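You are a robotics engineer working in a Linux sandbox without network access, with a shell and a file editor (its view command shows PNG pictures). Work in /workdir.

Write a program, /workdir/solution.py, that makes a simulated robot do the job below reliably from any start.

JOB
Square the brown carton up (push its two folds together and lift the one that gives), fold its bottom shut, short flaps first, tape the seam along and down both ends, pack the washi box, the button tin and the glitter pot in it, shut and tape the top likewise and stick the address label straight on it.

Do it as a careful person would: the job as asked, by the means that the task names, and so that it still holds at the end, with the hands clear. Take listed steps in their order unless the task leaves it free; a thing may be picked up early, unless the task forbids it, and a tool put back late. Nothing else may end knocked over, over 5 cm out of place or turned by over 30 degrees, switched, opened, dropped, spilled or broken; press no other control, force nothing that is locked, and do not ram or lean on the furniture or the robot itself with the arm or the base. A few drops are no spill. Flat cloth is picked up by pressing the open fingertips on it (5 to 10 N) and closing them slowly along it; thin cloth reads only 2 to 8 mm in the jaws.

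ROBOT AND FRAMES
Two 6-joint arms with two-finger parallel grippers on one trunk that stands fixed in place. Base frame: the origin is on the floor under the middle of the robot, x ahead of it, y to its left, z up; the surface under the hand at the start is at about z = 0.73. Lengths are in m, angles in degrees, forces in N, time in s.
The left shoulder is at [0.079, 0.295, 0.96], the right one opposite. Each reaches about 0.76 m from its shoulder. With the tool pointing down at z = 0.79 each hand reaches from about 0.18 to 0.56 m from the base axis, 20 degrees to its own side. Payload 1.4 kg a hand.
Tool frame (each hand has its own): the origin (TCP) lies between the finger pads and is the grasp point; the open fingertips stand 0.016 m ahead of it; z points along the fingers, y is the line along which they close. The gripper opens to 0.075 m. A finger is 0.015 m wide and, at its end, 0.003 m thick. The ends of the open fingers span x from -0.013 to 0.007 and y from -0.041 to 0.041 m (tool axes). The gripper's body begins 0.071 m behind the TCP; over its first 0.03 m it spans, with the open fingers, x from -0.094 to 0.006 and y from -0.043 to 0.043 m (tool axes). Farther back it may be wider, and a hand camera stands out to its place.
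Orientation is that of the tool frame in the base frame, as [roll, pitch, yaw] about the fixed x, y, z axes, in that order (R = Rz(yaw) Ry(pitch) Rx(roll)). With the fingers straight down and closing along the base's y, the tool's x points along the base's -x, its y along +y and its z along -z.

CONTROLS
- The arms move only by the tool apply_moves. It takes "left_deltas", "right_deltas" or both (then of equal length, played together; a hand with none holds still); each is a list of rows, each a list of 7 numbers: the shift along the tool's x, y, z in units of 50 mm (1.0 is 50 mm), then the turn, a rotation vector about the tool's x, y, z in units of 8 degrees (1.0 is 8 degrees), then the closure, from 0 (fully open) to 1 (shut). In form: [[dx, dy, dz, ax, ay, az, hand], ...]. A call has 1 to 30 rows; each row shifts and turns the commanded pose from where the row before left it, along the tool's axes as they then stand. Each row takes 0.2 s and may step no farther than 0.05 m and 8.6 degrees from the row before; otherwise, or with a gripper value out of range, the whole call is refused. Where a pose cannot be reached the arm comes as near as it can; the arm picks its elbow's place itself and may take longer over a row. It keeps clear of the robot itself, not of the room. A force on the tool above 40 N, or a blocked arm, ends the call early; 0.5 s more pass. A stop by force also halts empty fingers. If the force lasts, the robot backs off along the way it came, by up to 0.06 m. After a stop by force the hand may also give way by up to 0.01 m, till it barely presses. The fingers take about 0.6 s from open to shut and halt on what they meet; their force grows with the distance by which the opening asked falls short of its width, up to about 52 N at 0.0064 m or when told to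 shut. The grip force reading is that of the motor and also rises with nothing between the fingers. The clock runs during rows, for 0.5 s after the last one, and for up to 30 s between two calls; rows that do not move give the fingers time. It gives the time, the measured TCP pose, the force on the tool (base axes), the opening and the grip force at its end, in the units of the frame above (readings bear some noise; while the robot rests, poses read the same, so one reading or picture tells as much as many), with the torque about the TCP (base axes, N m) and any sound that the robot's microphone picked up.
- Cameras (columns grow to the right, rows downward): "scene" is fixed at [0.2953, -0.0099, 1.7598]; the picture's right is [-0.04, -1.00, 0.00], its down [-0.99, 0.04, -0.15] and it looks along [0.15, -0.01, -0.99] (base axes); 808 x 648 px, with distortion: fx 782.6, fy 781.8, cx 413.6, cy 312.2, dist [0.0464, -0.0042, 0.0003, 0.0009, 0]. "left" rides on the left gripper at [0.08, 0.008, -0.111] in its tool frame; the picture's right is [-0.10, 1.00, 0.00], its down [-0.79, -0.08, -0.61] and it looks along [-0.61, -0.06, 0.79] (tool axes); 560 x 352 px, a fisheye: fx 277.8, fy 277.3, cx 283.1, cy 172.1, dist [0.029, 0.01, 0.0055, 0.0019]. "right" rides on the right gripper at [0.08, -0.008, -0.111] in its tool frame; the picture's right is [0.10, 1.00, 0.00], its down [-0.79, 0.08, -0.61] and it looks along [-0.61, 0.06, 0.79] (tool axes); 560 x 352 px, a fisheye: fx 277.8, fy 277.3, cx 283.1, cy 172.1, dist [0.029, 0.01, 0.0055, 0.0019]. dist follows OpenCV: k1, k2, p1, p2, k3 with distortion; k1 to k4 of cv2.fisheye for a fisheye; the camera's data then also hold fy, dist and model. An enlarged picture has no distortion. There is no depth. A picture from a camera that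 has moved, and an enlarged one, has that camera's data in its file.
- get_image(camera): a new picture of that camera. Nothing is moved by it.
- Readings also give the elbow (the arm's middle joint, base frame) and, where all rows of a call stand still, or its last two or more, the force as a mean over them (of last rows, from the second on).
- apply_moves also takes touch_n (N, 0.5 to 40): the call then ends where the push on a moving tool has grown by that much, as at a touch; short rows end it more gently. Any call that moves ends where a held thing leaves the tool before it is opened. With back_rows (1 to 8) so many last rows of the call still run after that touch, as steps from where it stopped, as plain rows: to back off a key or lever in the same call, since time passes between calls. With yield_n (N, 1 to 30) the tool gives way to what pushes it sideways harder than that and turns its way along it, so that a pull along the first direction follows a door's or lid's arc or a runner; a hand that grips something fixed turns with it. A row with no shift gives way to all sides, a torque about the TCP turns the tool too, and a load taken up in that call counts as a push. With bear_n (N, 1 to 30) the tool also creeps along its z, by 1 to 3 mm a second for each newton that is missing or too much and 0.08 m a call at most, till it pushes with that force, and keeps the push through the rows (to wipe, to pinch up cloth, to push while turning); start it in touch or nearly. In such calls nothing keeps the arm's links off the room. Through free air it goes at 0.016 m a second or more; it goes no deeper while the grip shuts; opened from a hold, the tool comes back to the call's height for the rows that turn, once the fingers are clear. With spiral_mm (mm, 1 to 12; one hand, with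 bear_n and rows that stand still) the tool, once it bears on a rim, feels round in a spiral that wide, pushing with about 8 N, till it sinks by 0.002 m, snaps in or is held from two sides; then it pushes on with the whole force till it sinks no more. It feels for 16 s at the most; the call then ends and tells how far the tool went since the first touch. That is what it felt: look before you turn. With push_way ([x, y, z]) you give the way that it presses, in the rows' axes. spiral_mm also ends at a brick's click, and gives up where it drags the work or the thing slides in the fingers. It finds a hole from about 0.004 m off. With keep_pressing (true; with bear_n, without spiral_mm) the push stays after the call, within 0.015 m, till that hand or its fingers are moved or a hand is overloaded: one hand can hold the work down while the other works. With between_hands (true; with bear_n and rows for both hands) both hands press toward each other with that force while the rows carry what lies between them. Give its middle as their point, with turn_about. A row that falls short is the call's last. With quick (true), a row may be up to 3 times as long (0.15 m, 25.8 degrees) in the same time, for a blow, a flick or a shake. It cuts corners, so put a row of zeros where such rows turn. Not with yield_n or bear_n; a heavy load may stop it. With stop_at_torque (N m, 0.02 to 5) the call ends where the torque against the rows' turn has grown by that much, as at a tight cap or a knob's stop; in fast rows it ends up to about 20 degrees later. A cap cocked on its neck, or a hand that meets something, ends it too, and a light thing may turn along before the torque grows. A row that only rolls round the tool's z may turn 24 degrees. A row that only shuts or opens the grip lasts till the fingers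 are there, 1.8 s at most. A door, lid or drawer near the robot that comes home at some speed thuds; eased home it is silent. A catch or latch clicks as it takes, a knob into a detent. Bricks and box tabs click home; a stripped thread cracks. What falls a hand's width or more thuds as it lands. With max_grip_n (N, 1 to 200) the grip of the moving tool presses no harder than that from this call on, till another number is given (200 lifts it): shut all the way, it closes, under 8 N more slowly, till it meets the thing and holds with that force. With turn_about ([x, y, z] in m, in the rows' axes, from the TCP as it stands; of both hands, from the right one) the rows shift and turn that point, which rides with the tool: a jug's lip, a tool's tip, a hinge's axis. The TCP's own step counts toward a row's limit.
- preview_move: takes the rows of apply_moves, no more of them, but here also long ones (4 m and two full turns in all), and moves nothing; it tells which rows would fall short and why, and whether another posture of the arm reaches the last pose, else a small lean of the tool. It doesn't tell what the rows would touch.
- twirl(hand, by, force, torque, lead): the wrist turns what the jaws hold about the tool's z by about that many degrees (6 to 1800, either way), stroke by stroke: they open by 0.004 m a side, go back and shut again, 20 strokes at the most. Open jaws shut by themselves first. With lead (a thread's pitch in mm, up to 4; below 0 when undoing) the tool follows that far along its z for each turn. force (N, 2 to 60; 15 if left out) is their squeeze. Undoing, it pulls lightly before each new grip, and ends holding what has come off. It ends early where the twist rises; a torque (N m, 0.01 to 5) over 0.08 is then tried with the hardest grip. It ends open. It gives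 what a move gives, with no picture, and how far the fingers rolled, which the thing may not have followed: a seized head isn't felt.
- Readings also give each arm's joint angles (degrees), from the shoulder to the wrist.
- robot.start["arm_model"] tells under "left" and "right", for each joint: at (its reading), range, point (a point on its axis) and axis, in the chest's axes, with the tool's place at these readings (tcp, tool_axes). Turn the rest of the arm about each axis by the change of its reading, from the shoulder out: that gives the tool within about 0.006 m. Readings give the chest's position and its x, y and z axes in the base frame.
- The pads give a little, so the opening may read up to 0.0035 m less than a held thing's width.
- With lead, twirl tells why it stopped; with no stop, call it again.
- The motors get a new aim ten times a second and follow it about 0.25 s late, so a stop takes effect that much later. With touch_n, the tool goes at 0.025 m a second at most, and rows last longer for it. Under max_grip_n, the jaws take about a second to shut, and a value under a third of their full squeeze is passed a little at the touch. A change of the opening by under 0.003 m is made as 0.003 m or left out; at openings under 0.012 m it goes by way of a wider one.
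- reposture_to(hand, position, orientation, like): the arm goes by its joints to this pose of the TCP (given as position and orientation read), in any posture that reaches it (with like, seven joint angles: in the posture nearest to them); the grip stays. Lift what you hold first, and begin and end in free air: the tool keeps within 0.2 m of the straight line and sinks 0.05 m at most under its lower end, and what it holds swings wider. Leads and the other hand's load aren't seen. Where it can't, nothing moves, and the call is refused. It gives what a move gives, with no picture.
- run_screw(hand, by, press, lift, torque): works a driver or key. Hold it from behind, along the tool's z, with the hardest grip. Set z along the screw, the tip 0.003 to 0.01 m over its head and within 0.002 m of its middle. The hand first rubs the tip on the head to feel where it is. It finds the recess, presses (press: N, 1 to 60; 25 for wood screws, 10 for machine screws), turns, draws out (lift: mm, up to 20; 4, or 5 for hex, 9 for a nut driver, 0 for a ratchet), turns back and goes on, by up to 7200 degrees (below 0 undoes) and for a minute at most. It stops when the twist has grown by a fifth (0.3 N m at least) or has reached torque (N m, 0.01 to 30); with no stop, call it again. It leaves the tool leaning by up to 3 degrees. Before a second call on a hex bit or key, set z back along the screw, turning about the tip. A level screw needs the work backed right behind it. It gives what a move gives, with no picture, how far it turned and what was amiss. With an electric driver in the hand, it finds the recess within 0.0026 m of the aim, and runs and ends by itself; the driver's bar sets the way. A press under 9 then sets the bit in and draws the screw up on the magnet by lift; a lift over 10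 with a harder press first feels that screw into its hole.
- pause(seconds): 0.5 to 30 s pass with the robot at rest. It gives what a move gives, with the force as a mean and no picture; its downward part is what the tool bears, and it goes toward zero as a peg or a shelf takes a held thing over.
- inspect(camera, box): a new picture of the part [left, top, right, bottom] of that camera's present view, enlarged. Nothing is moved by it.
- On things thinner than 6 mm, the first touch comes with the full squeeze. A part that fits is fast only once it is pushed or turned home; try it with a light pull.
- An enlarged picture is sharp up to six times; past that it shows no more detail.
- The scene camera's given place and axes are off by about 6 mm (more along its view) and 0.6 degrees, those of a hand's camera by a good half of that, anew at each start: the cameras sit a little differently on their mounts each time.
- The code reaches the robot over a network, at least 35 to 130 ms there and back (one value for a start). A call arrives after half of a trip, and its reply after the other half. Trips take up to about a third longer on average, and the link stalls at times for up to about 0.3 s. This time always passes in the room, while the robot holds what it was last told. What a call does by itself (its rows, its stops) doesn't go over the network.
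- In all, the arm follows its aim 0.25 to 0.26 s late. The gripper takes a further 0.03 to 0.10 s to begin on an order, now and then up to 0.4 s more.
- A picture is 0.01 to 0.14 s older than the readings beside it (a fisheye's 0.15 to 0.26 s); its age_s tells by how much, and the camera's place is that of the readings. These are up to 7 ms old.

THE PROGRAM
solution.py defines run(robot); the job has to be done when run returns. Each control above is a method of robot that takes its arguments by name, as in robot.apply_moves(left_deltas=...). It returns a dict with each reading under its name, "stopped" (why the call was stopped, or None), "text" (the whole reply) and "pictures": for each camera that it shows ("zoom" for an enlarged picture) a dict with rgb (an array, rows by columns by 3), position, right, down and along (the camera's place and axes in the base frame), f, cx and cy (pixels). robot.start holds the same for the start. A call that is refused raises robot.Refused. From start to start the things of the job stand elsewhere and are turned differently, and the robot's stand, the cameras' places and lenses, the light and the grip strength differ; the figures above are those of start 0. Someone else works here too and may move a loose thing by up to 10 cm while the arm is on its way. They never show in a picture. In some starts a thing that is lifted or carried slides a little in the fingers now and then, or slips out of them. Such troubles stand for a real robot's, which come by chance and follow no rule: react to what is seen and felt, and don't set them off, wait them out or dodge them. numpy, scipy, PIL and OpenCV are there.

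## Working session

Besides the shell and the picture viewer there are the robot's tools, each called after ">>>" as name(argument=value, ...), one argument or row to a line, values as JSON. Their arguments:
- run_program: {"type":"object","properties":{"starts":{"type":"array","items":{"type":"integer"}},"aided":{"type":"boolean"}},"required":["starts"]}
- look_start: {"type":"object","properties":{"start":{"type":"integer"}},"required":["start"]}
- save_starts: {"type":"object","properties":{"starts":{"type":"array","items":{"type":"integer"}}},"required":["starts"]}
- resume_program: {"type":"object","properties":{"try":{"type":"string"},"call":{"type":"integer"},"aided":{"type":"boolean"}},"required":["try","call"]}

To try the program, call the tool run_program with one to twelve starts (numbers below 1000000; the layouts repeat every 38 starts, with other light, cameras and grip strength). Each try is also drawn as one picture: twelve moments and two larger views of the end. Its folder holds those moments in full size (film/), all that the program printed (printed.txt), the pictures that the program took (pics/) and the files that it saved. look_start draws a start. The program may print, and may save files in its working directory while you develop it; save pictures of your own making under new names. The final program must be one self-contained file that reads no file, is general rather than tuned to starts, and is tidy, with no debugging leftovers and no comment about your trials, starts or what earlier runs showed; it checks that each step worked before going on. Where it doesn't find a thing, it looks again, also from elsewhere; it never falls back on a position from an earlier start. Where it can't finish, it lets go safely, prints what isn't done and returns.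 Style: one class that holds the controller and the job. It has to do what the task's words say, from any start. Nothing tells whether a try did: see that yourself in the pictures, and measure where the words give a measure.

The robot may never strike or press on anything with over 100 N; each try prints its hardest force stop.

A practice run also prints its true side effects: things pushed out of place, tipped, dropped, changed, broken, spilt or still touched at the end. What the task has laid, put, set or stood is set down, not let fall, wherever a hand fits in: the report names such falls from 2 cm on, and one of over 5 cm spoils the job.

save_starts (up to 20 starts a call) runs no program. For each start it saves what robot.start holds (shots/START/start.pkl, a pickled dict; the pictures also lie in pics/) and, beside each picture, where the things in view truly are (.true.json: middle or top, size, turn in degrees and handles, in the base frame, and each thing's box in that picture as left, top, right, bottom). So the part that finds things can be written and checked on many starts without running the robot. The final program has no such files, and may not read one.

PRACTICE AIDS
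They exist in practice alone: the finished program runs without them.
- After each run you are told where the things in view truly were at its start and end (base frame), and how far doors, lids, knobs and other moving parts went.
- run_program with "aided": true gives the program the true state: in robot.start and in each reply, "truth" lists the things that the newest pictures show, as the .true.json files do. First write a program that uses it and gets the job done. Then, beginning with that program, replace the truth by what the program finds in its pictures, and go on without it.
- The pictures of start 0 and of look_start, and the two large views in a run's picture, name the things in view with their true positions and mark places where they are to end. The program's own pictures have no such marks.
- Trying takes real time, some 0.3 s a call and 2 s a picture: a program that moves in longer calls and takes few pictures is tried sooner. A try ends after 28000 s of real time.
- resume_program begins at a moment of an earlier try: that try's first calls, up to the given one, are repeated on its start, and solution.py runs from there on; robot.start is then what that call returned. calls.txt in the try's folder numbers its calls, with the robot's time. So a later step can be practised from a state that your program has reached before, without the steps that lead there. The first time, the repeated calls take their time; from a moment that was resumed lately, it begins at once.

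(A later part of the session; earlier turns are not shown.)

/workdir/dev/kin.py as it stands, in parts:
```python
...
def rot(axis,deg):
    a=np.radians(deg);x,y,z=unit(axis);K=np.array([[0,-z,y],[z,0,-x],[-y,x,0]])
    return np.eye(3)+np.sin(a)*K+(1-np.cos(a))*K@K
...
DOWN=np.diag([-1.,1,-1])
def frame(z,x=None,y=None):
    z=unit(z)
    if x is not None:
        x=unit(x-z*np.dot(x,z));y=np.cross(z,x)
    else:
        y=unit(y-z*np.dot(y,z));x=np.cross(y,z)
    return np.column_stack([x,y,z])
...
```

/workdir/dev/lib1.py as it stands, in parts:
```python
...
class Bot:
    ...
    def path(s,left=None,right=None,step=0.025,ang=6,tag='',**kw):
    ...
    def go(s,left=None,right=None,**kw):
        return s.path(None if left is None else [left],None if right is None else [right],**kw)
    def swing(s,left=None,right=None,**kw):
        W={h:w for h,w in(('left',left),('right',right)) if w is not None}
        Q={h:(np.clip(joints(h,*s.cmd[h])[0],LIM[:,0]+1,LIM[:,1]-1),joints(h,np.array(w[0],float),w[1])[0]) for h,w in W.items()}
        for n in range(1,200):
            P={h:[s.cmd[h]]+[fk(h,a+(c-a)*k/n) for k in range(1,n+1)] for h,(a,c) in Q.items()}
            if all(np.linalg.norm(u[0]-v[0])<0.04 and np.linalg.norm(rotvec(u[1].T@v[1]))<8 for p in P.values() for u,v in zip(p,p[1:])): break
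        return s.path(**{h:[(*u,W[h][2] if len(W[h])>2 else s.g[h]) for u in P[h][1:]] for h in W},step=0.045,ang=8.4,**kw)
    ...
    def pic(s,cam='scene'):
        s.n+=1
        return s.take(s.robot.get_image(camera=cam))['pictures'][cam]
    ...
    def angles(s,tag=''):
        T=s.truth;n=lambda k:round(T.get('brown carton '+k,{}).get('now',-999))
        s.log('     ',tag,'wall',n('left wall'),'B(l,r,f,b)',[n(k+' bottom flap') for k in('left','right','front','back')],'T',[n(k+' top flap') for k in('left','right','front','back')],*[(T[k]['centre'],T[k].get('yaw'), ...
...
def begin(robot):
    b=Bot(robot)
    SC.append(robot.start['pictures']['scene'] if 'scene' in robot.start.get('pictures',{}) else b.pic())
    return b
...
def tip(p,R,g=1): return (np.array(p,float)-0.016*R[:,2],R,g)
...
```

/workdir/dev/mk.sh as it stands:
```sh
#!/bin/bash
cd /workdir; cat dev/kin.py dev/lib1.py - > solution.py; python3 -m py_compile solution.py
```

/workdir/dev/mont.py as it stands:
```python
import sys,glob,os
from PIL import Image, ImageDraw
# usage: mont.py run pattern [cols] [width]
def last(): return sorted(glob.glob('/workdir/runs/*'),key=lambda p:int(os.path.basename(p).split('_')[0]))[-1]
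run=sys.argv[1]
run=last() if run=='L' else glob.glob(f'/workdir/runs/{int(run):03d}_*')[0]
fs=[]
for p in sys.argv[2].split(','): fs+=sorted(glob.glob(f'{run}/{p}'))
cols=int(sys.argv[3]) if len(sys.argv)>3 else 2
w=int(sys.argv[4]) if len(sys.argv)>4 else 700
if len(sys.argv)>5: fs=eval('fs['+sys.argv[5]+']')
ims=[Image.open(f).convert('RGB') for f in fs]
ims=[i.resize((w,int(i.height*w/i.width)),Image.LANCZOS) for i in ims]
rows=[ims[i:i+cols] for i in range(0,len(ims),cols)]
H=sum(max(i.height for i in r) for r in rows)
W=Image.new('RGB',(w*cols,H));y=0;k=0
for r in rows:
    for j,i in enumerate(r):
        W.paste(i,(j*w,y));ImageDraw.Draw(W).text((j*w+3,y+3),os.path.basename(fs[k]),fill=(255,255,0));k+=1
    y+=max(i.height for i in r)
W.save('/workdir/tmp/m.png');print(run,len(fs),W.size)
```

>>> resume_program(
  try="020_start22",
  call=65,
  aided=true,
)

```text
start 22: the program ran to its end; ended at 137 s after 14 calls; force stops 0; side effects: none; picture: runs/022_start22/film.png
truly, at the start (base frame, m): brown carton middle [0.484, -0.094, 0.732], turned -91.0 degrees; washi box middle [0.57, 0.227, 0.75], turned -108.0 degrees; brown carton inside top [0.442, -0.094, 0.813], turned -91.0 degrees; button tin middle [0.664, 0.248, 0.752], turned -95.0 degrees; glitter pot middle [0.641, 0.162, 0.761], turned -105.0 degrees; address label middle [0.765, 0.175, 0.811], turned -105.0 degrees; brown carton left bottom flap middle [0.4, -0.063, 0.738], turned to 0.0 degrees (shut 90.0, open 0.0); brown carton front bottom flap middle [0.395, -0.093, 0.732], turned to 0.0 degrees (shut 90.0, open 0.0); brown carton back bottom flap middle [0.393, -0.253, 0.741], turned to 0.0 degrees (shut 90.0, open 0.0); brown carton left wall middle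 [0.485, -0.064, 0.738], turned to 2.0 degrees (shut 90.0, open 0.0); brown carton back wall middle [0.482, -0.254, 0.741], turned to 178.0 degrees (shut 90.0, open 0.0); brown carton left top flap middle [0.57, -0.065, 0.738], turned to 0.0 degrees (shut 90.0, open 0.0); brown carton front top flap middle [0.573, -0.095, 0.732], turned to 0.0 degrees (shut 90.0, open 0.0); brown carton back top flap middle [0.571, -0.255, 0.741], turned to 0.0 degrees (shut 90.0, open 0.0)
truly, at the end (base frame, m): brown carton middle [0.359, -0.11, 0.859], turned -88.0 degrees; washi box middle [0.57, 0.227, 0.75], turned -108.0 degrees; brown carton inside top [0.441, -0.108, 0.901], turned -88.0 degrees; button tin middle [0.664, 0.248, 0.752], turned -95.0 degrees; glitter pot middle [0.641, 0.162, 0.761], turned -105.0 degrees; address label middle [0.765, 0.175, 0.811], turned -105.0 degrees; brown carton left bottom flap middle [0.438, -0.036, 0.918], turned to 68.0 degrees (shut 90.0, open 0.0); brown carton right bottom flap middle [0.444, -0.185, 0.92], turned to 65.1 degrees (shut 90.0, open 0.0); brown carton left wall middle [0.438, 0.001, 0.859], turned to 88.0 degrees (shut 90.0, open 0.0); brown carton right wall middle [0.444, -0.222, 0.859], turned to 88.0 degrees (shut 90.0, open 0.0); brown carton front bottom flap middle [0.36, -0.11, 0.948], turned to 1.1 degrees (shut 90.0, open 0.0); brown carton back bottom flap middle [0.522, -0.111, 0.948], turned to 1.5 degrees (shut 90.0, open 0.0); brown carton back wall middle [0.523, -0.111, 0.859], turned to 92.0 degrees (shut 90.0, open 0.0); brown carton left top flap middle [0.438, 0.001, 0.774], turned to 0.5 degrees (shut 90.0, open 0.0); brown carton right top flap middle [0.444, -0.222, 0.774], turned to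 0.0 degrees (shut 90.0, open 0.0); brown carton front top flap middle [0.359, -0.11, 0.77], turned to -0.3 degrees (shut 90.0, open 0.0)
truly, parts that move: brown carton left bottom flap turns from 90 (shut) to 0 (open) degrees: 0 at the start, 0 to 131.4 on the way, 68 at the end; brown carton front bottom flap turns from 90 (shut) to 0 (open) degrees: 0 at the start, 0 to 1.1 on the way, 1.1 at the end; brown carton back bottom flap turns from 90 (shut) to 0 (open) degrees: 0 at the start, 0 to 2.3 on the way, 1.5 at the end; brown carton left wall turns from 90 (shut) to 0 (open) degrees: 2 at the start, 2 to 89.7 on the way, 88 at the end; brown carton back wall turns from 90 (shut) to 0 (open) degrees: 178 at the start, 90.3 to 178 on the way, 92 at the end; brown carton left top flap turns from 90 (shut) to 0 (open) degrees: 0 at the start, 0 to 0.5 on the way, 0.5 at the end; brown carton front top flap turns from 90 (shut) to 0 (open) degrees: 0 at the start, -0.3 to 0.7 on the way, -0.3 at the end; brown carton back top flap turns from 90 (shut) to 0 (open) degrees: 0 at the start, 0 to 0.9 on the way, 0.9 at the end
```

```bash
cd /workdir; dev/lg 60 130;  python3 dev/mont.py L 'pics/0*scene.png' 3 500 -3:
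```

```text
runs/022_start22
  1 106.9  r  [ 487 -171 1027] e [-3  0  1] [0 0 0] F [3 2 2] o 0.0172 q [24, 33, 52, 81, 96, -67] 
  2 110.1  l  [ 411   61 1032] e [-5 -1  3] [-1  1 -1] F [6 0 2] o 0.0 q [23, 18, 78, 58, 69, 31] 
  2 110.1  r  [ 412 -281 1030] e [-4 -5  0] [-1  1  2] F [ 5 -1  3] o 0.0 q [-8, 17, 76, 76, 65, -4] 
  3 111.3  l  [408  45 975] e [-8  0  5] [-1  1 -1] F [0 0 3] o 0.0 q [26, 19, 90, 44, 70, 34] 
  3 111.3  r  [ 407 -263  972] e [-9 -3  1] [0 2 1] F [ 4 -1  0] o 0.0 q [-6, 15, 92, 61, 65, 0] 
       wall 90 B(l,r,f,b) [0, -1, 1, 2] T [0, 0, 1, 1] ([0.51, -0.109, 0.859], None, None)
  4 114.0  l  [411 -26 967] e [-5  6  4] [ 1  0 -1] F [-5  8  2] o 0.0 q [34, 27, 80, 44, 76, 42] 
  4 114.0  r  [ 410 -190  965] e [-6 -6  2] [-2  1  1] F [ 4 -4  3] o 0.0 q [7, 13, 96, 53, 69, 12] 
       wall 89 B(l,r,f,b) [38, 38, 1, 2] T [0, 0, 1, 1] ([0.509, -0.11, 0.859], None, None)
  5 115.6  l  [417  24 981] e [ 1 -2  3] [0 0 1] F [ 5 -2  1] o 0.0 q [28, 21, 86, 44, 72, 37] 
  5 115.6  r  [ 414 -242  981] e [-2 -1  2] [-1  0  0] F [-4  1 -3] o 0.0 q [-2, 14, 92, 59, 66, 5] 
       wall 89 B(l,r,f,b) [16, 16, 1, 2] T [0, 0, 0, 1] ([0.515, -0.111, 0.859], None, None)
  6 119.4  l  [411 -52 937] e [-5 -3 11] [-1  0 -1] F [0 2 5] o 0.0 q [37, 30, 83, 35, 75, 44] 
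  6 119.4  r  [ 410 -165  932] e [-6  1  6] [1 1 1] F [-1 -1  6] o 0.0 q [10, 15, 102, 43, 68, 16] 
       wall 89 B(l,r,f,b) [78, 77, 1, 2] T [0, 0, 0, 1] ([0.515, -0.111, 0.859], None, None)
  7 121.7  l  [416  29 978] e [ 0 -2  2] [0 0 0] F [ 4 -3  1] o 0.0 q [28, 20, 87, 44, 72, 36] 
  7 121.7  r  [ 415 -249  981] e [-1 -3  4] [-1  0  0] F [-5  1 -1] o 0.0 q [-3, 14, 91, 60, 66, 4] 
       wall 89 B(l,r,f,b) [38, 38, 1, 2] T [0, 0, 0, 1] ([0.519, -0.111, 0.859], None, None)
  8 126.2  l  [413 -51 907] e [-3 -8 12] [-2  0 -1] F [-1 -1  4] o 0.0 q [36, 31, 88, 28, 75, 44] 
  8 126.2  r  [ 410 -167  904] e [-6  4  8] [2 1 0] F [-1  2  4] o 0.0 q [9, 17, 107, 37, 67, 16] 
       wall 88 B(l,r,f,b) [106, 104, 1, 2] T [0, 0, 0, 1] ([0.519, -0.111, 0.859], None, None)
 10 128.9  l  [416  29 979] e [ 1 -2  2] [0 0 1] F [ 5 -3  0] o 0.0 q [27, 20, 87, 44, 72, 37] 
 10 128.9  r  [ 415 -248  980] e [-1 -2  3] [-1  0  0] F [-3  0 -1] o 0.0 q [-3, 14, 92, 60, 66, 4] 
       wall 88 B(l,r,f,b) [55, 54, 1, 2] T [0, 0, 0, 1] ([0.523, -0.111, 0.859], None, None)
 11 133.9  l  [413 -38 885] e [ -3 -10  10] [-3  0  0] F [ 2 -3  3] o 0.0 q [35, 31, 94, 23, 74, 44] 
 11 133.9  r  [ 409 -181  884] e [-6  6  9] [2 1 0] F [-2  4  4] o 0.0 q [6, 18, 110, 34, 66, 14] 
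       wall 88 B(l,r,f,b) [131, 126, 1, 2] T [0, 0, 0, 1] ([0.523, -0.111, 0.859], None, None)
 13 136.7  l  [419  18 983] e [ 3 -3  4] [ 0 -1  1] F [ 5 -4  0] o 0.0 q [29, 22, 84, 44, 73, 38] 
 13 136.7  r  [ 415 -238  982] e [-1 -3  2] [-1  0  0] F [-5  0 -2] o 0.0 q [-2, 14, 92, 59, 66, 6] 
       wall 88 B(l,r,f,b) [68, 65, 1, 2] T [0, 0, 0, 1] ([0.523, -0.111, 0.859], None, None)
/workdir/runs/022_start22 2 (1500, 400)
```

View /workdir/tmp/m.png

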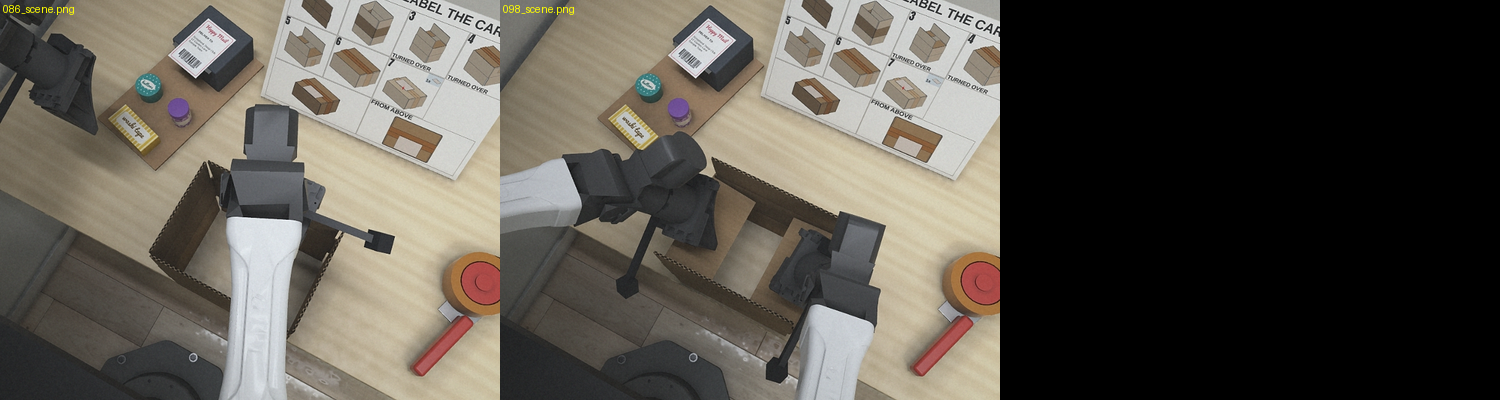

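```bash
cd /workdir
cat >> dev/lib1.py <<'E'
def lean(h,phi,t,cam,yaw=0):
    C=rot(Z,yaw);n=C@Y*(1 if h=='right' else -1);m=C@rot(Y,phi)@X;k=np.radians(t)
    return frame(np.cos(k)*n+np.sin(k)*m,x=cam*(np.sin(k)*n-np.cos(k)*m))
E
dev/mk.sh <<'E'
def run(robot):
    b=begin(robot);b.watch=['brown carton back wall']
    c=np.array([0.441,-0.11,0.908])
    b.go(**{h:(b.cmd[h][0]+0.04*Z,) for h in('left','right')})
    R={'right':lean('right',80,50,1),'left':lean('left',70,45,-1)}
    def at(h,a,r=0.06):
        k=np.radians(a);n=X if h=='left' else -X
        return tip(c-0.082*n+r*(np.sin(k)*n+np.cos(k)*Z)+(0.01*Y if h=='left' else -0.01*Y),R[h])
    def arc(A,r=0.06,**kw): b.path(**{h:[at(h,a,r) for a in A] for h in R},**kw);b.angles()
    b.swing(**{h:at(h,-10,0.1) for h in R})
    arc([-20])
    arc([0,10,20],step=0.012)
    arc([30,40],step=0.012);b.pic()
    arc([55,70],0.05,step=0.012)
    arc([85,100],0.045,step=0.012);b.pic()
    arc(range(90,-21,-15),step=0.02)
    b.pic()
E
```

```text
(no output)
```

>>> resume_program(
  try="022_start22",
  call=79,
  aided=true,
)

```text
start 22: the program ran to its end; ended at 149 s after 11 calls; force stops 0; side effects: none; picture: runs/023_start22/film.png
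truly, at the start (base frame, m): brown carton middle [0.484, -0.094, 0.732], turned -91.0 degrees; washi box middle [0.57, 0.227, 0.75], turned -108.0 degrees; brown carton inside top [0.442, -0.094, 0.813], turned -91.0 degrees; button tin middle [0.664, 0.248, 0.752], turned -95.0 degrees; glitter pot middle [0.641, 0.162, 0.761], turned -105.0 degrees; address label middle [0.765, 0.175, 0.811], turned -105.0 degrees; brown carton left bottom flap middle [0.4, -0.063, 0.738], turned to 0.0 degrees (shut 90.0, open 0.0); brown carton front bottom flap middle [0.395, -0.093, 0.732], turned to 0.0 degrees (shut 90.0, open 0.0); brown carton back bottom flap middle [0.393, -0.253, 0.741], turned to 0.0 degrees (shut 90.0, open 0.0); brown carton left wall middle [0.485, -0.064, 0.738], turned to 2.0 degrees (shut 90.0, open 0.0); brown carton back wall middle [0.482, -0.254, 0.741], turned to 178.0 degrees (shut 90.0, open 0.0); brown carton left top flap middle [0.57, -0.065, 0.738], turned to 0.0 degrees (shut 90.0, open 0.0); brown carton front top flap middle [0.573, -0.095, 0.732], turned to 0.0 degrees (shut 90.0, open 0.0); brown carton back top flap middle [0.571, -0.255, 0.741], turned to 0.0 degrees (shut 90.0, open 0.0)
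truly, at the end (base frame, m): brown carton middle [0.282, -0.059, 0.852], turned -94.0 degrees; washi box middle [0.57, 0.227, 0.75], turned -108.0 degrees; brown carton inside top [0.361, -0.065, 0.898], turned -94.0 degrees; button tin middle [0.664, 0.248, 0.752], turned -95.0 degrees; glitter pot middle [0.641, 0.162, 0.761], turned -105.0 degrees; address label middle [0.765, 0.175, 0.811], turned -105.0 degrees; brown carton front bottom flap middle [0.277, -0.059, 0.941], turned to -0.7 degrees (shut 90.0, open 0.0); brown carton right bottom flap middle [0.355, -0.14, 0.917], turned to 64.8 degrees (shut 90.0, open 0.0); brown carton left bottom flap middle [0.366, 0.009, 0.916], turned to 67.8 degrees (shut 90.0, open 0.0); brown carton back bottom flap middle [0.44, -0.071, 0.948], turned to 1.3 degrees (shut 90.0, open 0.0); brown carton right wall middle [0.355, -0.177, 0.855], turned to 90.0 degrees (shut 90.0, open 0.0); brown carton back wall middle [0.445, -0.071, 0.859], turned to 90.0 degrees (shut 90.0, open 0.0); brown carton left wall middle [0.372, 0.046, 0.856], turned to 90.0 degrees (shut 90.0, open 0.0); brown carton front top flap middle [0.286, -0.059, 0.764], turned to 0.3 degrees (shut 90.0, open 0.0); brown carton right top flap middle [0.358, -0.178, 0.771], turned to -1.5 degrees (shut 90.0, open 0.0); brown carton back top flap middle [0.448, -0.071, 0.771], turned to 0.2 degrees (shut 90.0, open 0.0)
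truly, parts that move: brown carton left bottom flap turns from 90 (shut) to 0 (open) degrees: 0 at the start, 0 to 131.4 on the way, 67.8 at the end; brown carton front bottom flap turns from 90 (shut) to 0 (open) degrees: 0 at the start, -0.7 to 1.1 on the way, -0.7 at the end; brown carton back bottom flap turns from 90 (shut) to 0 (open) degrees: 0 at the start, 0 to 6.2 on the way, 1.3 at the end; brown carton left wall turns from 90 (shut) to 0 (open) degrees: 2 at the start, 2 to 90.2 on the way, 90 at the end; brown carton back wall turns from 90 (shut) to 0 (open) degrees: 178 at the start, 89.8 to 178 on the way, 90 at the end; brown carton left top flap turns from 90 (shut) to 0 (open) degrees: 0 at the start, 0 to 0.5 on the way, 0.5 at the end; brown carton front top flap turns from 90 (shut) to 0 (open) degrees: 0 at the start, -0.3 to 0.7 on the way, 0.3 at the end; brown carton back top flap turns from 90 (shut) to 0 (open) degrees: 0 at the start, 0 to 1.1 on the way, 0.2 at the end
```

```bash
cd /workdir; dev/lg 60 130;  python3 dev/mont.py L 'pics/*scene.png' 3 500 -3:
```

```text
runs/023_start22
  1 137.8  l  [ 420   17 1023] e [ 1 -1  0] [ 0 -1  0] F [-1  1 -2] o 0.0 q [29, 22, 75, 52, 72, 37] 
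  1 137.8  r  [ 419 -239 1022] e [4 0 0] [ 0 -1  0] F [-5  1 -2] o 0.0 q [-2, 14, 82, 68, 66, 5] 
  2 141.0  l  [ 327  -85 1014] e [-10   4  -3] [0 2 0] F [ 4 -4  2] o 0.0 q [53, 10, 96, 28, 76, -38] 
  2 141.0  r  [ 535 -130 1020] e [-3  0  1] [ 0 -1  2] F [-7  0 -2] o 0.0 q [4, 41, 55, 71, 51, 92] 
  3 142.1  l  [326 -85 978] e [-9  4  3] [ 0  1 -1] F [-1  1  2] o 0.0 q [54, 11, 104, 18, 76, -39] 
  3 142.1  r  [ 538 -129  979] e [-3  1  3] [0 0 1] F [ 0 -1  2] o 0.0 q [4, 42, 63, 62, 50, 93] 
       wall 88 B(l,r,f,b) [68, 65, -1, 2] T [0, 0, 0, 1] ([0.486, -0.066, 0.863], None, None)
  4 143.5  l  [370 -87 978] e [-5  1  3] [0 0 0] F [-3  4 -1] o 0.0 q [49, 16, 98, 19, 74, -42] 
  4 143.5  r  [ 496 -129  975] e [-4  1 -1] [0 0 1] F [ 6 -1  1] o 0.0 q [4, 32, 81, 55, 50, 94] 
       wall 88 B(l,r,f,b) [68, 65, -1, 2] T [0, 0, 0, 1] ([0.461, -0.07, 0.86], None, None)
  5 144.5  l  [387 -85 966] e [-7  4  1] [0 0 0] F [-4  3 -1] o 0.0 q [47, 19, 96, 19, 72, -44] 
  5 144.5  r  [ 478 -126  967] e [-5  4  1] [1 1 1] F [ 5 -1  0] o 0.0 q [4, 28, 89, 51, 50, 94] 
       wall 90 B(l,r,f,b) [68, 65, -1, 4] T [0, 0, 0, 1] ([0.448, -0.07, 0.86], None, None)
  7 145.9  l  [395 -84 936] e [-8  4  0] [1 1 0] F [-1  0  3] o 0.0 q [46, 22, 98, 14, 72, -44] 
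  7 145.9  r  [ 479 -120  966] e [ 5 10 29] [ 7 -3  1] F [ 4 -4 18] o 0.0 q [4, 27, 95, 40, 44, 97] 
       wall 90 B(l,r,f,b) [68, 65, -1, 6] T [0, -3, 0, 0] ([0.447, -0.066, 0.859], None, None)
  8 147.1  l  [391 -84 911] e [-8  5  0] [1 1 0] F [0 1 1] o 0.0 q [46, 24, 102, 9, 72, -44] 
  8 147.1  r  [ 471 -127  918] e [-6  4  5] [2 1 1] F [0 0 2] o 0.0 q [4, 30, 98, 39, 49, 95] 
       wall 90 B(l,r,f,b) [68, 65, -1, 2] T [0, -2, 0, 0] ([0.433, -0.063, 0.862], None, None)
 10 149.4  l  [331 -86 973] e [-8  3 -3] [ 0  1 -2] F [ 4 -4  0] o 0.0 q [53, 12, 104, 18, 75, -40] 
 10 149.4  r  [ 534 -125  983] e [-2  5  5] [ 1 -1  1] F [-6  0 -1] o 0.0 q [4, 40, 67, 60, 50, 95] 
       wall 90 B(l,r,f,b) [68, 65, -1, 1] T [0, -2, 0, 0] ([0.445, -0.071, 0.859], None, None)
/workdir/runs/023_start22 3 (1500, 400)
```

View /workdir/tmp/m.png

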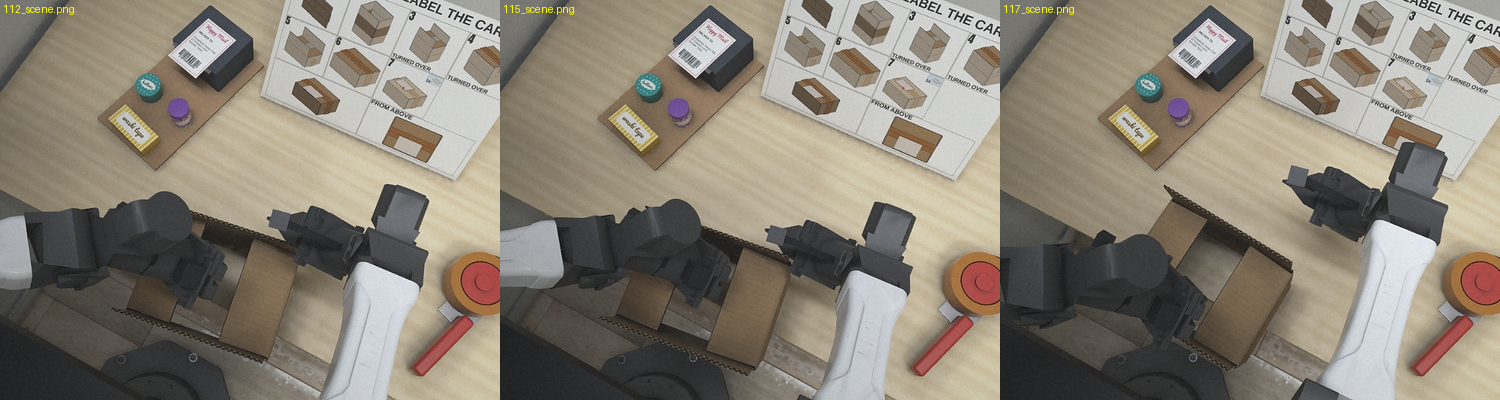

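```bash
cd /workdir; dev/mk.sh <<'E'
def run(robot):
    b=begin(robot);b.watch=['brown carton back wall']
    c=np.array([0.441,-0.11,0.908])
    b.go(left=(b.cmd['left'][0]+[0,0.04,0.1],),right=(b.cmd['right'][0]+[0,-0.0,0.08],))
    R={'right':lean('right',70,50,1),'left':lean('left',70,45,-1)}
    def at(h,a,r=0.06):
        k=np.radians(a);n=X if h=='left' else -X
        return tip(c-0.082*n+r*(np.sin(k)*n+np.cos(k)*Z)+(0.01*Y if h=='left' else -0.01*Y),R[h])
    def arc(A,r=0.06,**kw): b.path(**{h:[at(h,a,r) for a in A] for h in R},**kw);b.angles()
    b.swing(**{h:at(h,-12,0.16) for h in R});b.angles()
    arc([-30],0.07)
    arc([0,10,20],step=0.012)
    arc([30,40],step=0.012);b.pic()
    arc([55,70],0.05,step=0.012)
    arc([85,100],0.045,step=0.012);b.pic()
    arc(range(90,-21,-15),step=0.02)
    b.pic()
E
```

```text
(no output)
```

>>> resume_program(
  try="022_start22",
  call=79,
  aided=true,
)

```text
start 22: the program ran to its end; ended at 151 s after 11 calls; force stops 2, the hardest at 45 N; side effects: swap carton front bottom is still touched; swap carton back bottom is still touched; picture: runs/024_start22/film.png
truly, at the start (base frame, m): brown carton middle [0.484, -0.094, 0.732], turned -91.0 degrees; washi box middle [0.57, 0.227, 0.75], turned -108.0 degrees; brown carton inside top [0.442, -0.094, 0.813], turned -91.0 degrees; button tin middle [0.664, 0.248, 0.752], turned -95.0 degrees; glitter pot middle [0.641, 0.162, 0.761], turned -105.0 degrees; address label middle [0.765, 0.175, 0.811], turned -105.0 degrees; brown carton left bottom flap middle [0.4, -0.063, 0.738], turned to 0.0 degrees (shut 90.0, open 0.0); brown carton front bottom flap middle [0.395, -0.093, 0.732], turned to 0.0 degrees (shut 90.0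, open 0.0); brown carton back bottom flap middle [0.393, -0.253, 0.741], turned to 0.0 degrees (shut 90.0, open 0.0); brown carton left wall middle [0.485, -0.064, 0.738], turned to 2.0 degrees (shut 90.0, open 0.0); brown carton back wall middle [0.482, -0.254, 0.741], turned to 178.0 degrees (shut 90.0, open 0.0); brown carton left top flap middle [0.57, -0.065, 0.738], turned to 0.0 degrees (shut 90.0, open 0.0); brown carton front top flap middle [0.573, -0.095, 0.732], turned to 0.0 degrees (shut 90.0, open 0.0); brown carton back top flap middle [0.571, -0.255, 0.741], turned to 0.0 degrees (shut 90.0, open 0.0)
truly, at the end (base frame, m): brown carton middle [0.39, -0.084, 0.855], turned -107.0 degrees; washi box middle [0.57, 0.227, 0.75], turned -108.0 degrees; brown carton inside top [0.468, -0.108, 0.897], turned -107.0 degrees; button tin middle [0.664, 0.248, 0.752], turned -95.0 degrees; glitter pot middle [0.641, 0.162, 0.761], turned -105.0 degrees; address label middle [0.765, 0.175, 0.811], turned -105.0 degrees; brown carton front bottom flap middle [0.391, -0.084, 0.944], turned to 1.3 degrees (shut 90.0, open 0.0); brown carton back bottom flap middle [0.542, -0.13, 0.944], turned to 6.2 degrees (shut 90.0, open 0.0); brown carton right bottom flap middle [0.446, -0.179, 0.917], turned to 65.2 degrees (shut 90.0, open 0.0); brown carton left bottom flap middle [0.49, -0.037, 0.915], turned to 68.3 degrees (shut 90.0, open 0.0); brown carton back wall middle [0.547, -0.131, 0.855], turned to 89.9 degrees (shut 90.0, open 0.0); brown carton right wall middle [0.436, -0.214, 0.855], turned to 90.1 degrees (shut 90.0, open 0.0); brown carton front top flap middle [0.377, -0.08, 0.769], turned to -18.4 degrees (shut 90.0, open 0.0); brown carton left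 wall middle [0.501, 0.0, 0.855], turned to 90.1 degrees (shut 90.0, open 0.0); brown carton right top flap middle [0.435, -0.214, 0.77], turned to 0.0 degrees (shut 90.0, open 0.0); brown carton left top flap middle [0.501, -0.001, 0.77], turned to 0.5 degrees (shut 90.0, open 0.0)
truly, parts that move: brown carton left bottom flap turns from 90 (shut) to 0 (open) degrees: 0 at the start, 0 to 68.3 on the way, 68.3 at the end; brown carton front bottom flap turns from 90 (shut) to 0 (open) degrees: 0 at the start, -1.3 to 5.5 on the way, 1.3 at the end; brown carton back bottom flap turns from 90 (shut) to 0 (open) degrees: 0 at the start, 0 to 6.4 on the way, 6.2 at the end; brown carton left wall turns from 90 (shut) to 0 (open) degrees: 2 at the start, 2 to 90.1 on the way, 90.1 at the end; brown carton back wall turns from 90 (shut) to 0 (open) degrees: 178 at the start, 89.9 to 178 on the way, 89.9 at the end; brown carton left top flap turns from 90 (shut) to 0 (open) degrees: 0 at the start, 0 to 0.7 on the way, 0.5 at the end; brown carton front top flap turns from 90 (shut) to 0 (open) degrees: 0 at the start, -18.4 to 0.2 on the way, -18.4 at the end; brown carton back top flap turns from 90 (shut) to 0 (open) degrees: 0 at the start, -1.4 to 1.8 on the way, -1.4 at the end
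```

```bash
cd /workdir; dev/lg 60 100 | tail -22
```

```text
  1 138.4  r  [ 418 -239 1062] e [3 0 0] [ 0 -1  0] F [-5  0 -2] o 0.0 q [-2, 16, 70, 78, 66, 5] 
  2 141.8  l  [ 312  -85 1072] e [-10   4  -3] [0 2 0] F [ 2 -3  1] o 0.0 q [55, 9, 84, 41, 77, -37]
  2 141.8  r  [ 546 -131 1076] e [-6 -1  0] [-1  0  2] F [-4  0 -1] o 0.0 q [4, 40, 46, 72, 51, 92] 
       wall 88 B(l,r,f,b) [68, 65, 1, 2] T [0, 0, 0, 2] ([0.523, -0.111, 0.859], None, None)
  3 143.1  l  [309 -82 978] e [-11   7  -1] [ 1  2 -1] F [1 1 2] o 0.0 q [56, 9, 106, 20, 77, -38] 
  3 143.1  r  [ 548 -129  982] e [-6  1  2] [0 1 1] F [ 6 -2  4] o 0.0 q [4, 38, 72, 49, 51, 94] 
       wall 88 B(l,r,f,b) [68, 65, 1, 2] T [0, 0, 0, 1] ([0.52, -0.108, 0.859], None, None)
  4 144.7  l  [353 -84 970] e [-23   5  -5] [ 0  5 -1] F [-9  6  0] o 0.0 q [49, 16, 98, 22, 71, -41
  4 144.7  r  [ 510 -131  984] e [12 -1  8] [ 0 -5  1] F [10 -4  4] o 0.0 q [4, 25, 93, 35, 51, 94] 
       wall 90 B(l,r,f,b) [68, 65, 6, 6] T [0, 0, 0, -1] ([0.515, -0.115, 0.859], None, None)
  5 145.7  l  [354 -84 955] e [-39   4  -9] [ 1  9 -3] F [-14   6   3] o 0.0 q [48, 19, 96, 24, 66, 
  5 145.7  r  [ 507 -132  984] e [27 -2 19] [  0 -10   0] F [12 -6 11] o 0.0 q [4, 22, 99, 27, 52, 9
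       wall 90 B(l,r,f,b) [68, 65, 6, 6] T [0, 0, 0, -1] ([0.514, -0.118, 0.859], None, None)
  7 147.1  l  [363 -84 934] e [-39   5  -2] [ 1  8 -4] F [-13   7  21] o 0.0 q [47, 21, 98, 20, 66, 
  7 147.1  r  [ 515 -134  980] e [43 -4 43] [  1 -17  -1] F [ 12 -11  26] o 0.0 q [4, 21, 105, 15, 5
       wall 90 B(l,r,f,b) [68, 65, 4, 6] T [0, 0, -8, -1] ([0.525, -0.121, 0.859], None, None)
  8 148.5  l  [375 -90 933] e [0 0 0] [0 0 0] F [-6  6  6] o 0.0 q [47, 21, 101, 14, 67, -45] stoppe
  8 148.5  r  [ 540 -142  990] e [0 0 0] [0 0 0] F [-2 -7  9] o 0.0 q [3, 22, 105, 5, 53, 94] stoppe
       wall 90 B(l,r,f,b) [68, 65, -1, 6] T [1, 0, -15, -1] ([0.542, -0.125, 0.855], None, None)
 10 150.5  l  [381 -93 933] e [0 0 0] [0 0 0] F [-1  0 11] o 0.0 q [46, 24, 97, 17, 64, -46] stopped
 10 150.5  r  [ 543 -147  990] e [0 0 0] [0 0 0] F [-1 -4  8] o 0.0 q [3, 20, 109, -2, 57, 93] stopp
       wall 90 B(l,r,f,b) [68, 65, 1, 6] T [0, 0, -18, -1] ([0.546, -0.131, 0.855], None, None)
```

```bash
cd /workdir
dev/mk.sh <<'E'
def run(robot):
    b=begin(robot);b.watch=['brown carton back wall']
    c=np.array([0.441,-0.11,0.908])
    b.go(left=(b.cmd['left'][0]+[0,0.04,0.1],),right=(b.cmd['right'][0]+[0,-0.0,0.08],))
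    R={'right':lean('right',82,48,1),'left':lean('left',70,45,-1)}
    def at(h,a,r=0.06,y=0):
        k=np.radians(a);n=X if h=='left' else -X
        return tip(c-0.082*n+r*(np.sin(k)*n+np.cos(k)*Z)+y*Y,R[h])
    bar=c+[0.03,0.057,0]
    b.swing(left=at('left',-15,0.16,0.05),right=tip(bar+0.14*Z,R['right']));b.angles()
    b.go(left=at('left',-30,0.07,0.03),right=tip(bar-0.012*Z,R['right']),step=0.015);b.angles();b.pic()
    b.path(left=[at('left',a,0.06,0.03) for a in(-15,0,15,30,45)],step=0.012);b.angles()
    b.go(right=tip(bar+[0.01,-0.02,0.12],R['right']));b.angles()
    b.path(left=[at('left',a,0.05,0.03) for a in(60,75,90,100)],step=0.012);b.angles()
    b.go(right=at('right',-20,0.12,-0.01));b.go(right=at('right',-30,0.07,-0.01));b.angles()
    b.path(right=[at('right',a,0.06,-0.01) for a in(-15,0,15,30,45,60,75,90,98)],step=0.012);b.angles();b.pic()
    b.go(left=(b.cmd['left'][0]+0.08*Z,),right=(b.cmd['right'][0]+0.08*Z,));b.angles()
    b.pic()
E
```

```text
(no output)
```

>>> resume_program(
  try="022_start22",
  call=79,
  aided=true,
)

```text
start 22: the program ran to its end; ended at 151 s after 7 calls; force stops 0; side effects: swap carton front bottom is still touched; picture: runs/025_start22/film.png
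truly, at the start (base frame, m): brown carton middle [0.484, -0.094, 0.732], turned -91.0 degrees; washi box middle [0.57, 0.227, 0.75], turned -108.0 degrees; brown carton inside top [0.442, -0.094, 0.813], turned -91.0 degrees; button tin middle [0.664, 0.248, 0.752], turned -95.0 degrees; glitter pot middle [0.641, 0.162, 0.761], turned -105.0 degrees; address label middle [0.765, 0.175, 0.811], turned -105.0 degrees; brown carton left bottom flap middle [0.4, -0.063, 0.738], turned to 0.0 degrees (shut 90.0, open 0.0); brown carton front bottom flap middle [0.395, -0.093, 0.732], turned to 0.0 degrees (shut 90.0, open 0.0); brown carton back bottom flap middle [0.393, -0.253, 0.741], turned to 0.0 degrees (shut 90.0, open 0.0); brown carton left wall middle [0.485, -0.064, 0.738], turned to 2.0 degrees (shut 90.0, open 0.0); brown carton back wall middle [0.482, -0.254, 0.741], turned to 178.0 degrees (shut 90.0, open 0.0); brown carton left top flap middle [0.57, -0.065, 0.738], turned to 0.0 degrees (shut 90.0, open 0.0); brown carton front top flap middle [0.573, -0.095, 0.732], turned to 0.0 degrees (shut 90.0, open 0.0); brown carton back top flap middle [0.571, -0.255, 0.741], turned to 0.0 degrees (shut 90.0, open 0.0)
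truly, at the end (base frame, m): brown carton middle [0.416, -0.111, 0.858], turned -97.0 degrees; washi box middle [0.57, 0.227, 0.75], turned -108.0 degrees; brown carton inside top [0.496, -0.121, 0.9], turned -97.0 degrees; button tin middle [0.664, 0.248, 0.752], turned -95.0 degrees; glitter pot middle [0.641, 0.162, 0.761], turned -105.0 degrees; address label middle [0.765, 0.175, 0.811], turned -105.0 degrees; brown carton front bottom flap middle [0.414, -0.11, 0.947], turned to -1.9 degrees (shut 90.0, open 0.0); brown carton left bottom flap middle [0.507, -0.046, 0.918], turned to 67.9 degrees (shut 90.0, open 0.0); brown carton left wall middle [0.512, -0.009, 0.858], turned to 91.1 degrees (shut 90.0, open 0.0); brown carton right bottom flap middle [0.486, -0.194, 0.92], turned to 65.1 degrees (shut 90.0, open 0.0); brown carton back bottom flap middle [0.577, -0.128, 0.948], turned to 1.5 degrees (shut 90.0, open 0.0); brown carton front top flap middle [0.408, -0.11, 0.77], turned to -11.2 degrees (shut 90.0, open 0.0); brown carton right wall middle [0.483, -0.231, 0.858], turned to 91.1 degrees (shut 90.0, open 0.0); brown carton back wall middle [0.578, -0.129, 0.859], turned to 88.9 degrees (shut 90.0, open 0.0); brown carton left top flap middle [0.512, -0.009, 0.773], turned to 0.5 degrees (shut 90.0, open 0.0); brown carton right top flap middle [0.483, -0.231, 0.773], turned to 0.0 degrees (shut 90.0, open 0.0)
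truly, parts that move: brown carton left bottom flap turns from 90 (shut) to 0 (open) degrees: 0 at the start, 0 to 95.3 on the way, 67.9 at the end; brown carton front bottom flap turns from 90 (shut) to 0 (open) degrees: 0 at the start, -1.9 to 3.8 on the way, -1.9 at the end; brown carton back bottom flap turns from 90 (shut) to 0 (open) degrees: 0 at the start, 0 to 1.5 on the way, 1.5 at the end; brown carton left wall turns from 90 (shut) to 0 (open) degrees: 2 at the start, 2 to 92.3 on the way, 91.1 at the end; brown carton back wall turns from 90 (shut) to 0 (open) degrees: 178 at the start, 87.7 to 178 on the way, 88.9 at the end; brown carton left top flap turns from 90 (shut) to 0 (open) degrees: 0 at the start, 0 to 0.5 on the way, 0.5 at the end; brown carton front top flap turns from 90 (shut) to 0 (open) degrees: 0 at the start, -11.2 to 0 on the way, -11.2 at the end; brown carton back top flap turns from 90 (shut) to 0 (open) degrees: 0 at the start, 0 to 2.6 on the way, 2.6 at the end
```

```bash
cd /workdir; dev/lg 60 100 | tail -22;  python3 dev/mont.py L 'pics/*scene.png' 3 450 -3:
```

```text
runs/025_start22
  1 138.4  l  [ 420   58 1085] e [1 0 2] [-1 -1  0] F [-5  2 -3] o 0.0 q [23, 21, 61, 68, 70, 33] 
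  1 138.4  r  [ 418 -239 1062] e [3 0 0] [ 0 -1  0] F [-5  0 -2] o 0.0 q [-2, 16, 70, 78, 66, 5] 
  2 141.6  l  [ 304  -45 1070] e [-10   4  -3] [0 3 0] F [ 2 -3  2] o 0.0 q [52, 1, 93, 40, 74, -39]
  2 141.6  r  [ 463  -65 1061] e [-6 -2  1] [-1 -1  2] F [-4  0 -1] o 0.0 q [13, 25, 73, 65, 51, 104
       wall 88 B(l,r,f,b) [68, 65, 1, 2] T [0, 0, 0, 2] ([0.523, -0.111, 0.859], None, None)
  3 144.3  l  [310 -64 981] e [-10   5   1] [ 0  1 -1] F [1 1 2] o 0.0 q [54, 5, 110, 19, 76, -40] 
  3 144.3  r  [462 -62 913] e [-8  2  5] [1 1 1] F [-1 -1  5] o 0.0 q [13, 31, 100, 32, 50, 106] 
       wall 88 B(l,r,f,b) [95, 109, 1, 2] T [0, 0, 0, 2] ([0.523, -0.111, 0.859], None, None)
  5 147.0  l  [383 -67 959] e [-15   2  -2] [ 0  3 -1] F [-6  4 -1] o 0.0 q [45, 17, 100, 20, 69, -4
       wall 92 B(l,r,f,b) [93, 107, 4, 2] T [0, 0, 0, 3] ([0.546, -0.117, 0.859], None, None)
  6 148.8  r  [ 479  -80 1039] e [ 0  3 -1] [ 0 -1  0] F [ 0  1 -2] o 0.0 q [10, 27, 76, 60, 50, 103
       wall 92 B(l,r,f,b) [68, 67, 2, 2] T [0, 0, 0, 3] ([0.549, -0.122, 0.859], None, None)
  7 150.7  l  [408 -76 932] e [ 3 -8 22] [-3 -4 -2] F [-3  4 15] o 0.0 q [44, 21, 105, 5, 69, -48] 
       wall 91 B(l,r,f,b) [68, 65, -2, 2] T [0, 0, -11, 3] ([0.578, -0.129, 0.859], None, None)
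UNREACHABLE  right [ 0.5624 -0.1307  1.0325] [ 3. 58. 22. 89. 48. 94.] 0.9974294927312395
/workdir/runs/025_start22 2 (1350, 360)
```

View /workdir/tmp/m.png

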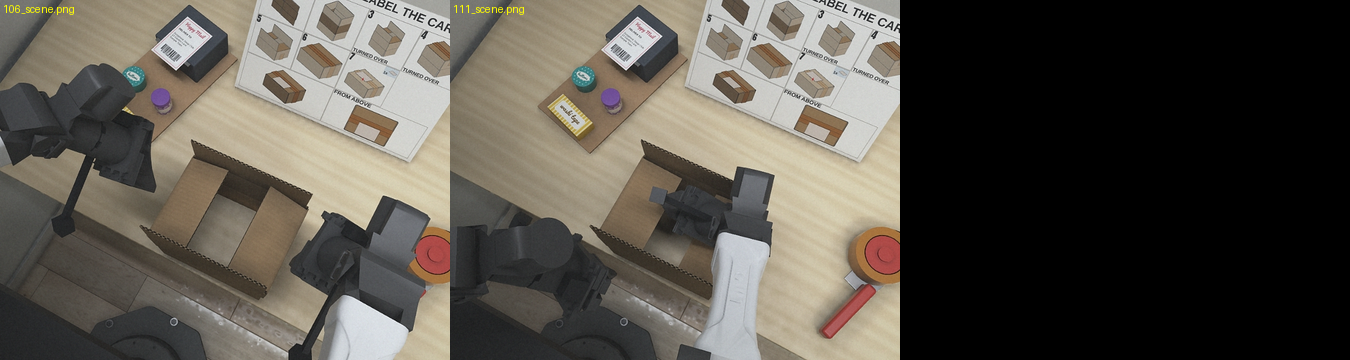

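```bash
cd /workdir; dev/mk.sh <<'E'
def run(robot):
    b=begin(robot);b.watch=['brown carton back wall']
    c=np.array([0.441,-0.11,0.908])
    b.go(left=(b.cmd['left'][0]+[0,0.04,0.1],),right=(b.cmd['right'][0]+[0,-0.0,0.08],))
    R={'right':lean('right',82,48,1),'left':rot(X,-30)@rot(Y,-3)@DOWN}
    def at(h,a,r=0.06,y=0):
        k=np.radians(a);n=X if h=='left' else -X
        return tip(c-0.082*n+r*(np.sin(k)*n+np.cos(k)*Z)+y*Y,R[h])
    L=lambda u,v:tip(c+[-0.082+u,0.06,v],R['left'])
    bar=c+[0.035,0.052,0]
    b.swing(left=L(-0.05,0.13),right=tip(bar+0.14*Z,R['right']));b.angles()
    b.go(left=L(-0.04,0.075),right=tip(bar-0.02*Z,R['right']),step=0.015);b.angles()
    for u,v in((-0.02,0.058),(-0.005,0.05),(0.015,0.042),(0.035,0.032)):
        b.go(left=L(u,v),step=0.008);b.angles()
    b.pic()
    b.go(right=tip(bar+[0.01,-0.03,0.12],R['right']));b.angles()
    b.path(left=[L(0.045,0.015),L(0.05,-0.012)],step=0.012);b.angles()
    R['right']=lean('right',75,50,1)
    b.go(right=at('right',-20,0.12,-0.03));b.go(right=at('right',-30,0.07,-0.03));b.angles()
    b.path(right=[at('right',a,0.06,-0.03) for a in(-15,0,15,30,45,60,75,90,98)],step=0.012);b.angles();b.pic()
    b.go(left=(b.cmd['left'][0]+0.1*Z,),right=(b.cmd['right'][0]+0.1*Z,));b.angles()
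    b.pic()
E
```

```text
(no output)
```

>>> resume_program(
  try="022_start22",
  call=79,
  aided=true,
)

```text
start 22: the program ran to its end; ended at 161 s after 16 calls; force stops 0; side effects: none; picture: runs/026_start22/film.png
truly, at the start (base frame, m): brown carton middle [0.484, -0.094, 0.732], turned -91.0 degrees; washi box middle [0.57, 0.227, 0.75], turned -108.0 degrees; brown carton inside top [0.442, -0.094, 0.813], turned -91.0 degrees; button tin middle [0.664, 0.248, 0.752], turned -95.0 degrees; glitter pot middle [0.641, 0.162, 0.761], turned -105.0 degrees; address label middle [0.765, 0.175, 0.811], turned -105.0 degrees; brown carton left bottom flap middle [0.4, -0.063, 0.738], turned to 0.0 degrees (shut 90.0, open 0.0); brown carton front bottom flap middle [0.395, -0.093, 0.732], turned to 0.0 degrees (shut 90.0, open 0.0); brown carton back bottom flap middle [0.393, -0.253, 0.741], turned to 0.0 degrees (shut 90.0, open 0.0); brown carton left wall middle [0.485, -0.064, 0.738], turned to 2.0 degrees (shut 90.0, open 0.0); brown carton back wall middle [0.482, -0.254, 0.741], turned to 178.0 degrees (shut 90.0, open 0.0); brown carton left top flap middle [0.57, -0.065, 0.738], turned to 0.0 degrees (shut 90.0, open 0.0); brown carton front top flap middle [0.573, -0.095, 0.732], turned to 0.0 degrees (shut 90.0, open 0.0); brown carton back top flap middle [0.571, -0.255, 0.741], turned to 0.0 degrees (shut 90.0, open 0.0)
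truly, at the end (base frame, m): brown carton middle [0.395, -0.116, 0.859], turned -99.0 degrees; washi box middle [0.57, 0.227, 0.75], turned -108.0 degrees; brown carton inside top [0.476, -0.13, 0.901], turned -99.0 degrees; button tin middle [0.664, 0.248, 0.752], turned -95.0 degrees; glitter pot middle [0.641, 0.162, 0.761], turned -105.0 degrees; address label middle [0.765, 0.175, 0.811], turned -105.0 degrees; brown carton front bottom flap middle [0.419, -0.12, 0.94], turned to 36.2 degrees (shut 90.0, open 0.0); brown carton right bottom flap middle [0.465, -0.201, 0.907], turned to 85.1 degrees (shut 90.0, open 0.0); brown carton back bottom flap middle [0.556, -0.144, 0.948], turned to 1.3 degrees (shut 90.0, open 0.0); brown carton left bottom flap middle [0.487, -0.06, 0.906], turned to 86.4 degrees (shut 90.0, open 0.0); brown carton right wall middle [0.458, -0.241, 0.859], turned to 89.4 degrees (shut 90.0, open 0.0); brown carton left wall middle [0.494, -0.02, 0.859], turned to 89.4 degrees (shut 90.0, open 0.0); brown carton back wall middle [0.556, -0.144, 0.859], turned to 90.6 degrees (shut 90.0, open 0.0); brown carton front top flap middle [0.396, -0.117, 0.77], turned to 1.1 degrees (shut 90.0, open 0.0); brown carton right top flap middle [0.458, -0.241, 0.774], turned to 0.0 degrees (shut 90.0, open 0.0); brown carton left top flap middle [0.494, -0.02, 0.774], turned to 0.5 degrees (shut 90.0, open 0.0)
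truly, parts that move: brown carton left bottom flap turns from 90 (shut) to 0 (open) degrees: 0 at the start, 0 to 99.8 on the way, 86.4 at the end; brown carton front bottom flap turns from 90 (shut) to 0 (open) degrees: 0 at the start, 0 to 76.5 on the way, 36.2 at the end; brown carton back bottom flap turns from 90 (shut) to 0 (open) degrees: 0 at the start, -0.7 to 1.5 on the way, 1.3 at the end; brown carton left wall turns from 90 (shut) to 0 (open) degrees: 2 at the start, 2 to 90.3 on the way, 89.4 at the end; brown carton back wall turns from 90 (shut) to 0 (open) degrees: 178 at the start, 89.7 to 178 on the way, 90.6 at the end; brown carton left top flap turns from 90 (shut) to 0 (open) degrees: 0 at the start, 0 to 0.5 on the way, 0.5 at the end; brown carton front top flap turns from 90 (shut) to 0 (open) degrees: 0 at the start, -2.6 to 6 on the way, 1.1 at the end; brown carton back top flap turns from 90 (shut) to 0 (open) degrees: 0 at the start, 0 to 8.1 on the way, 1 at the end
```

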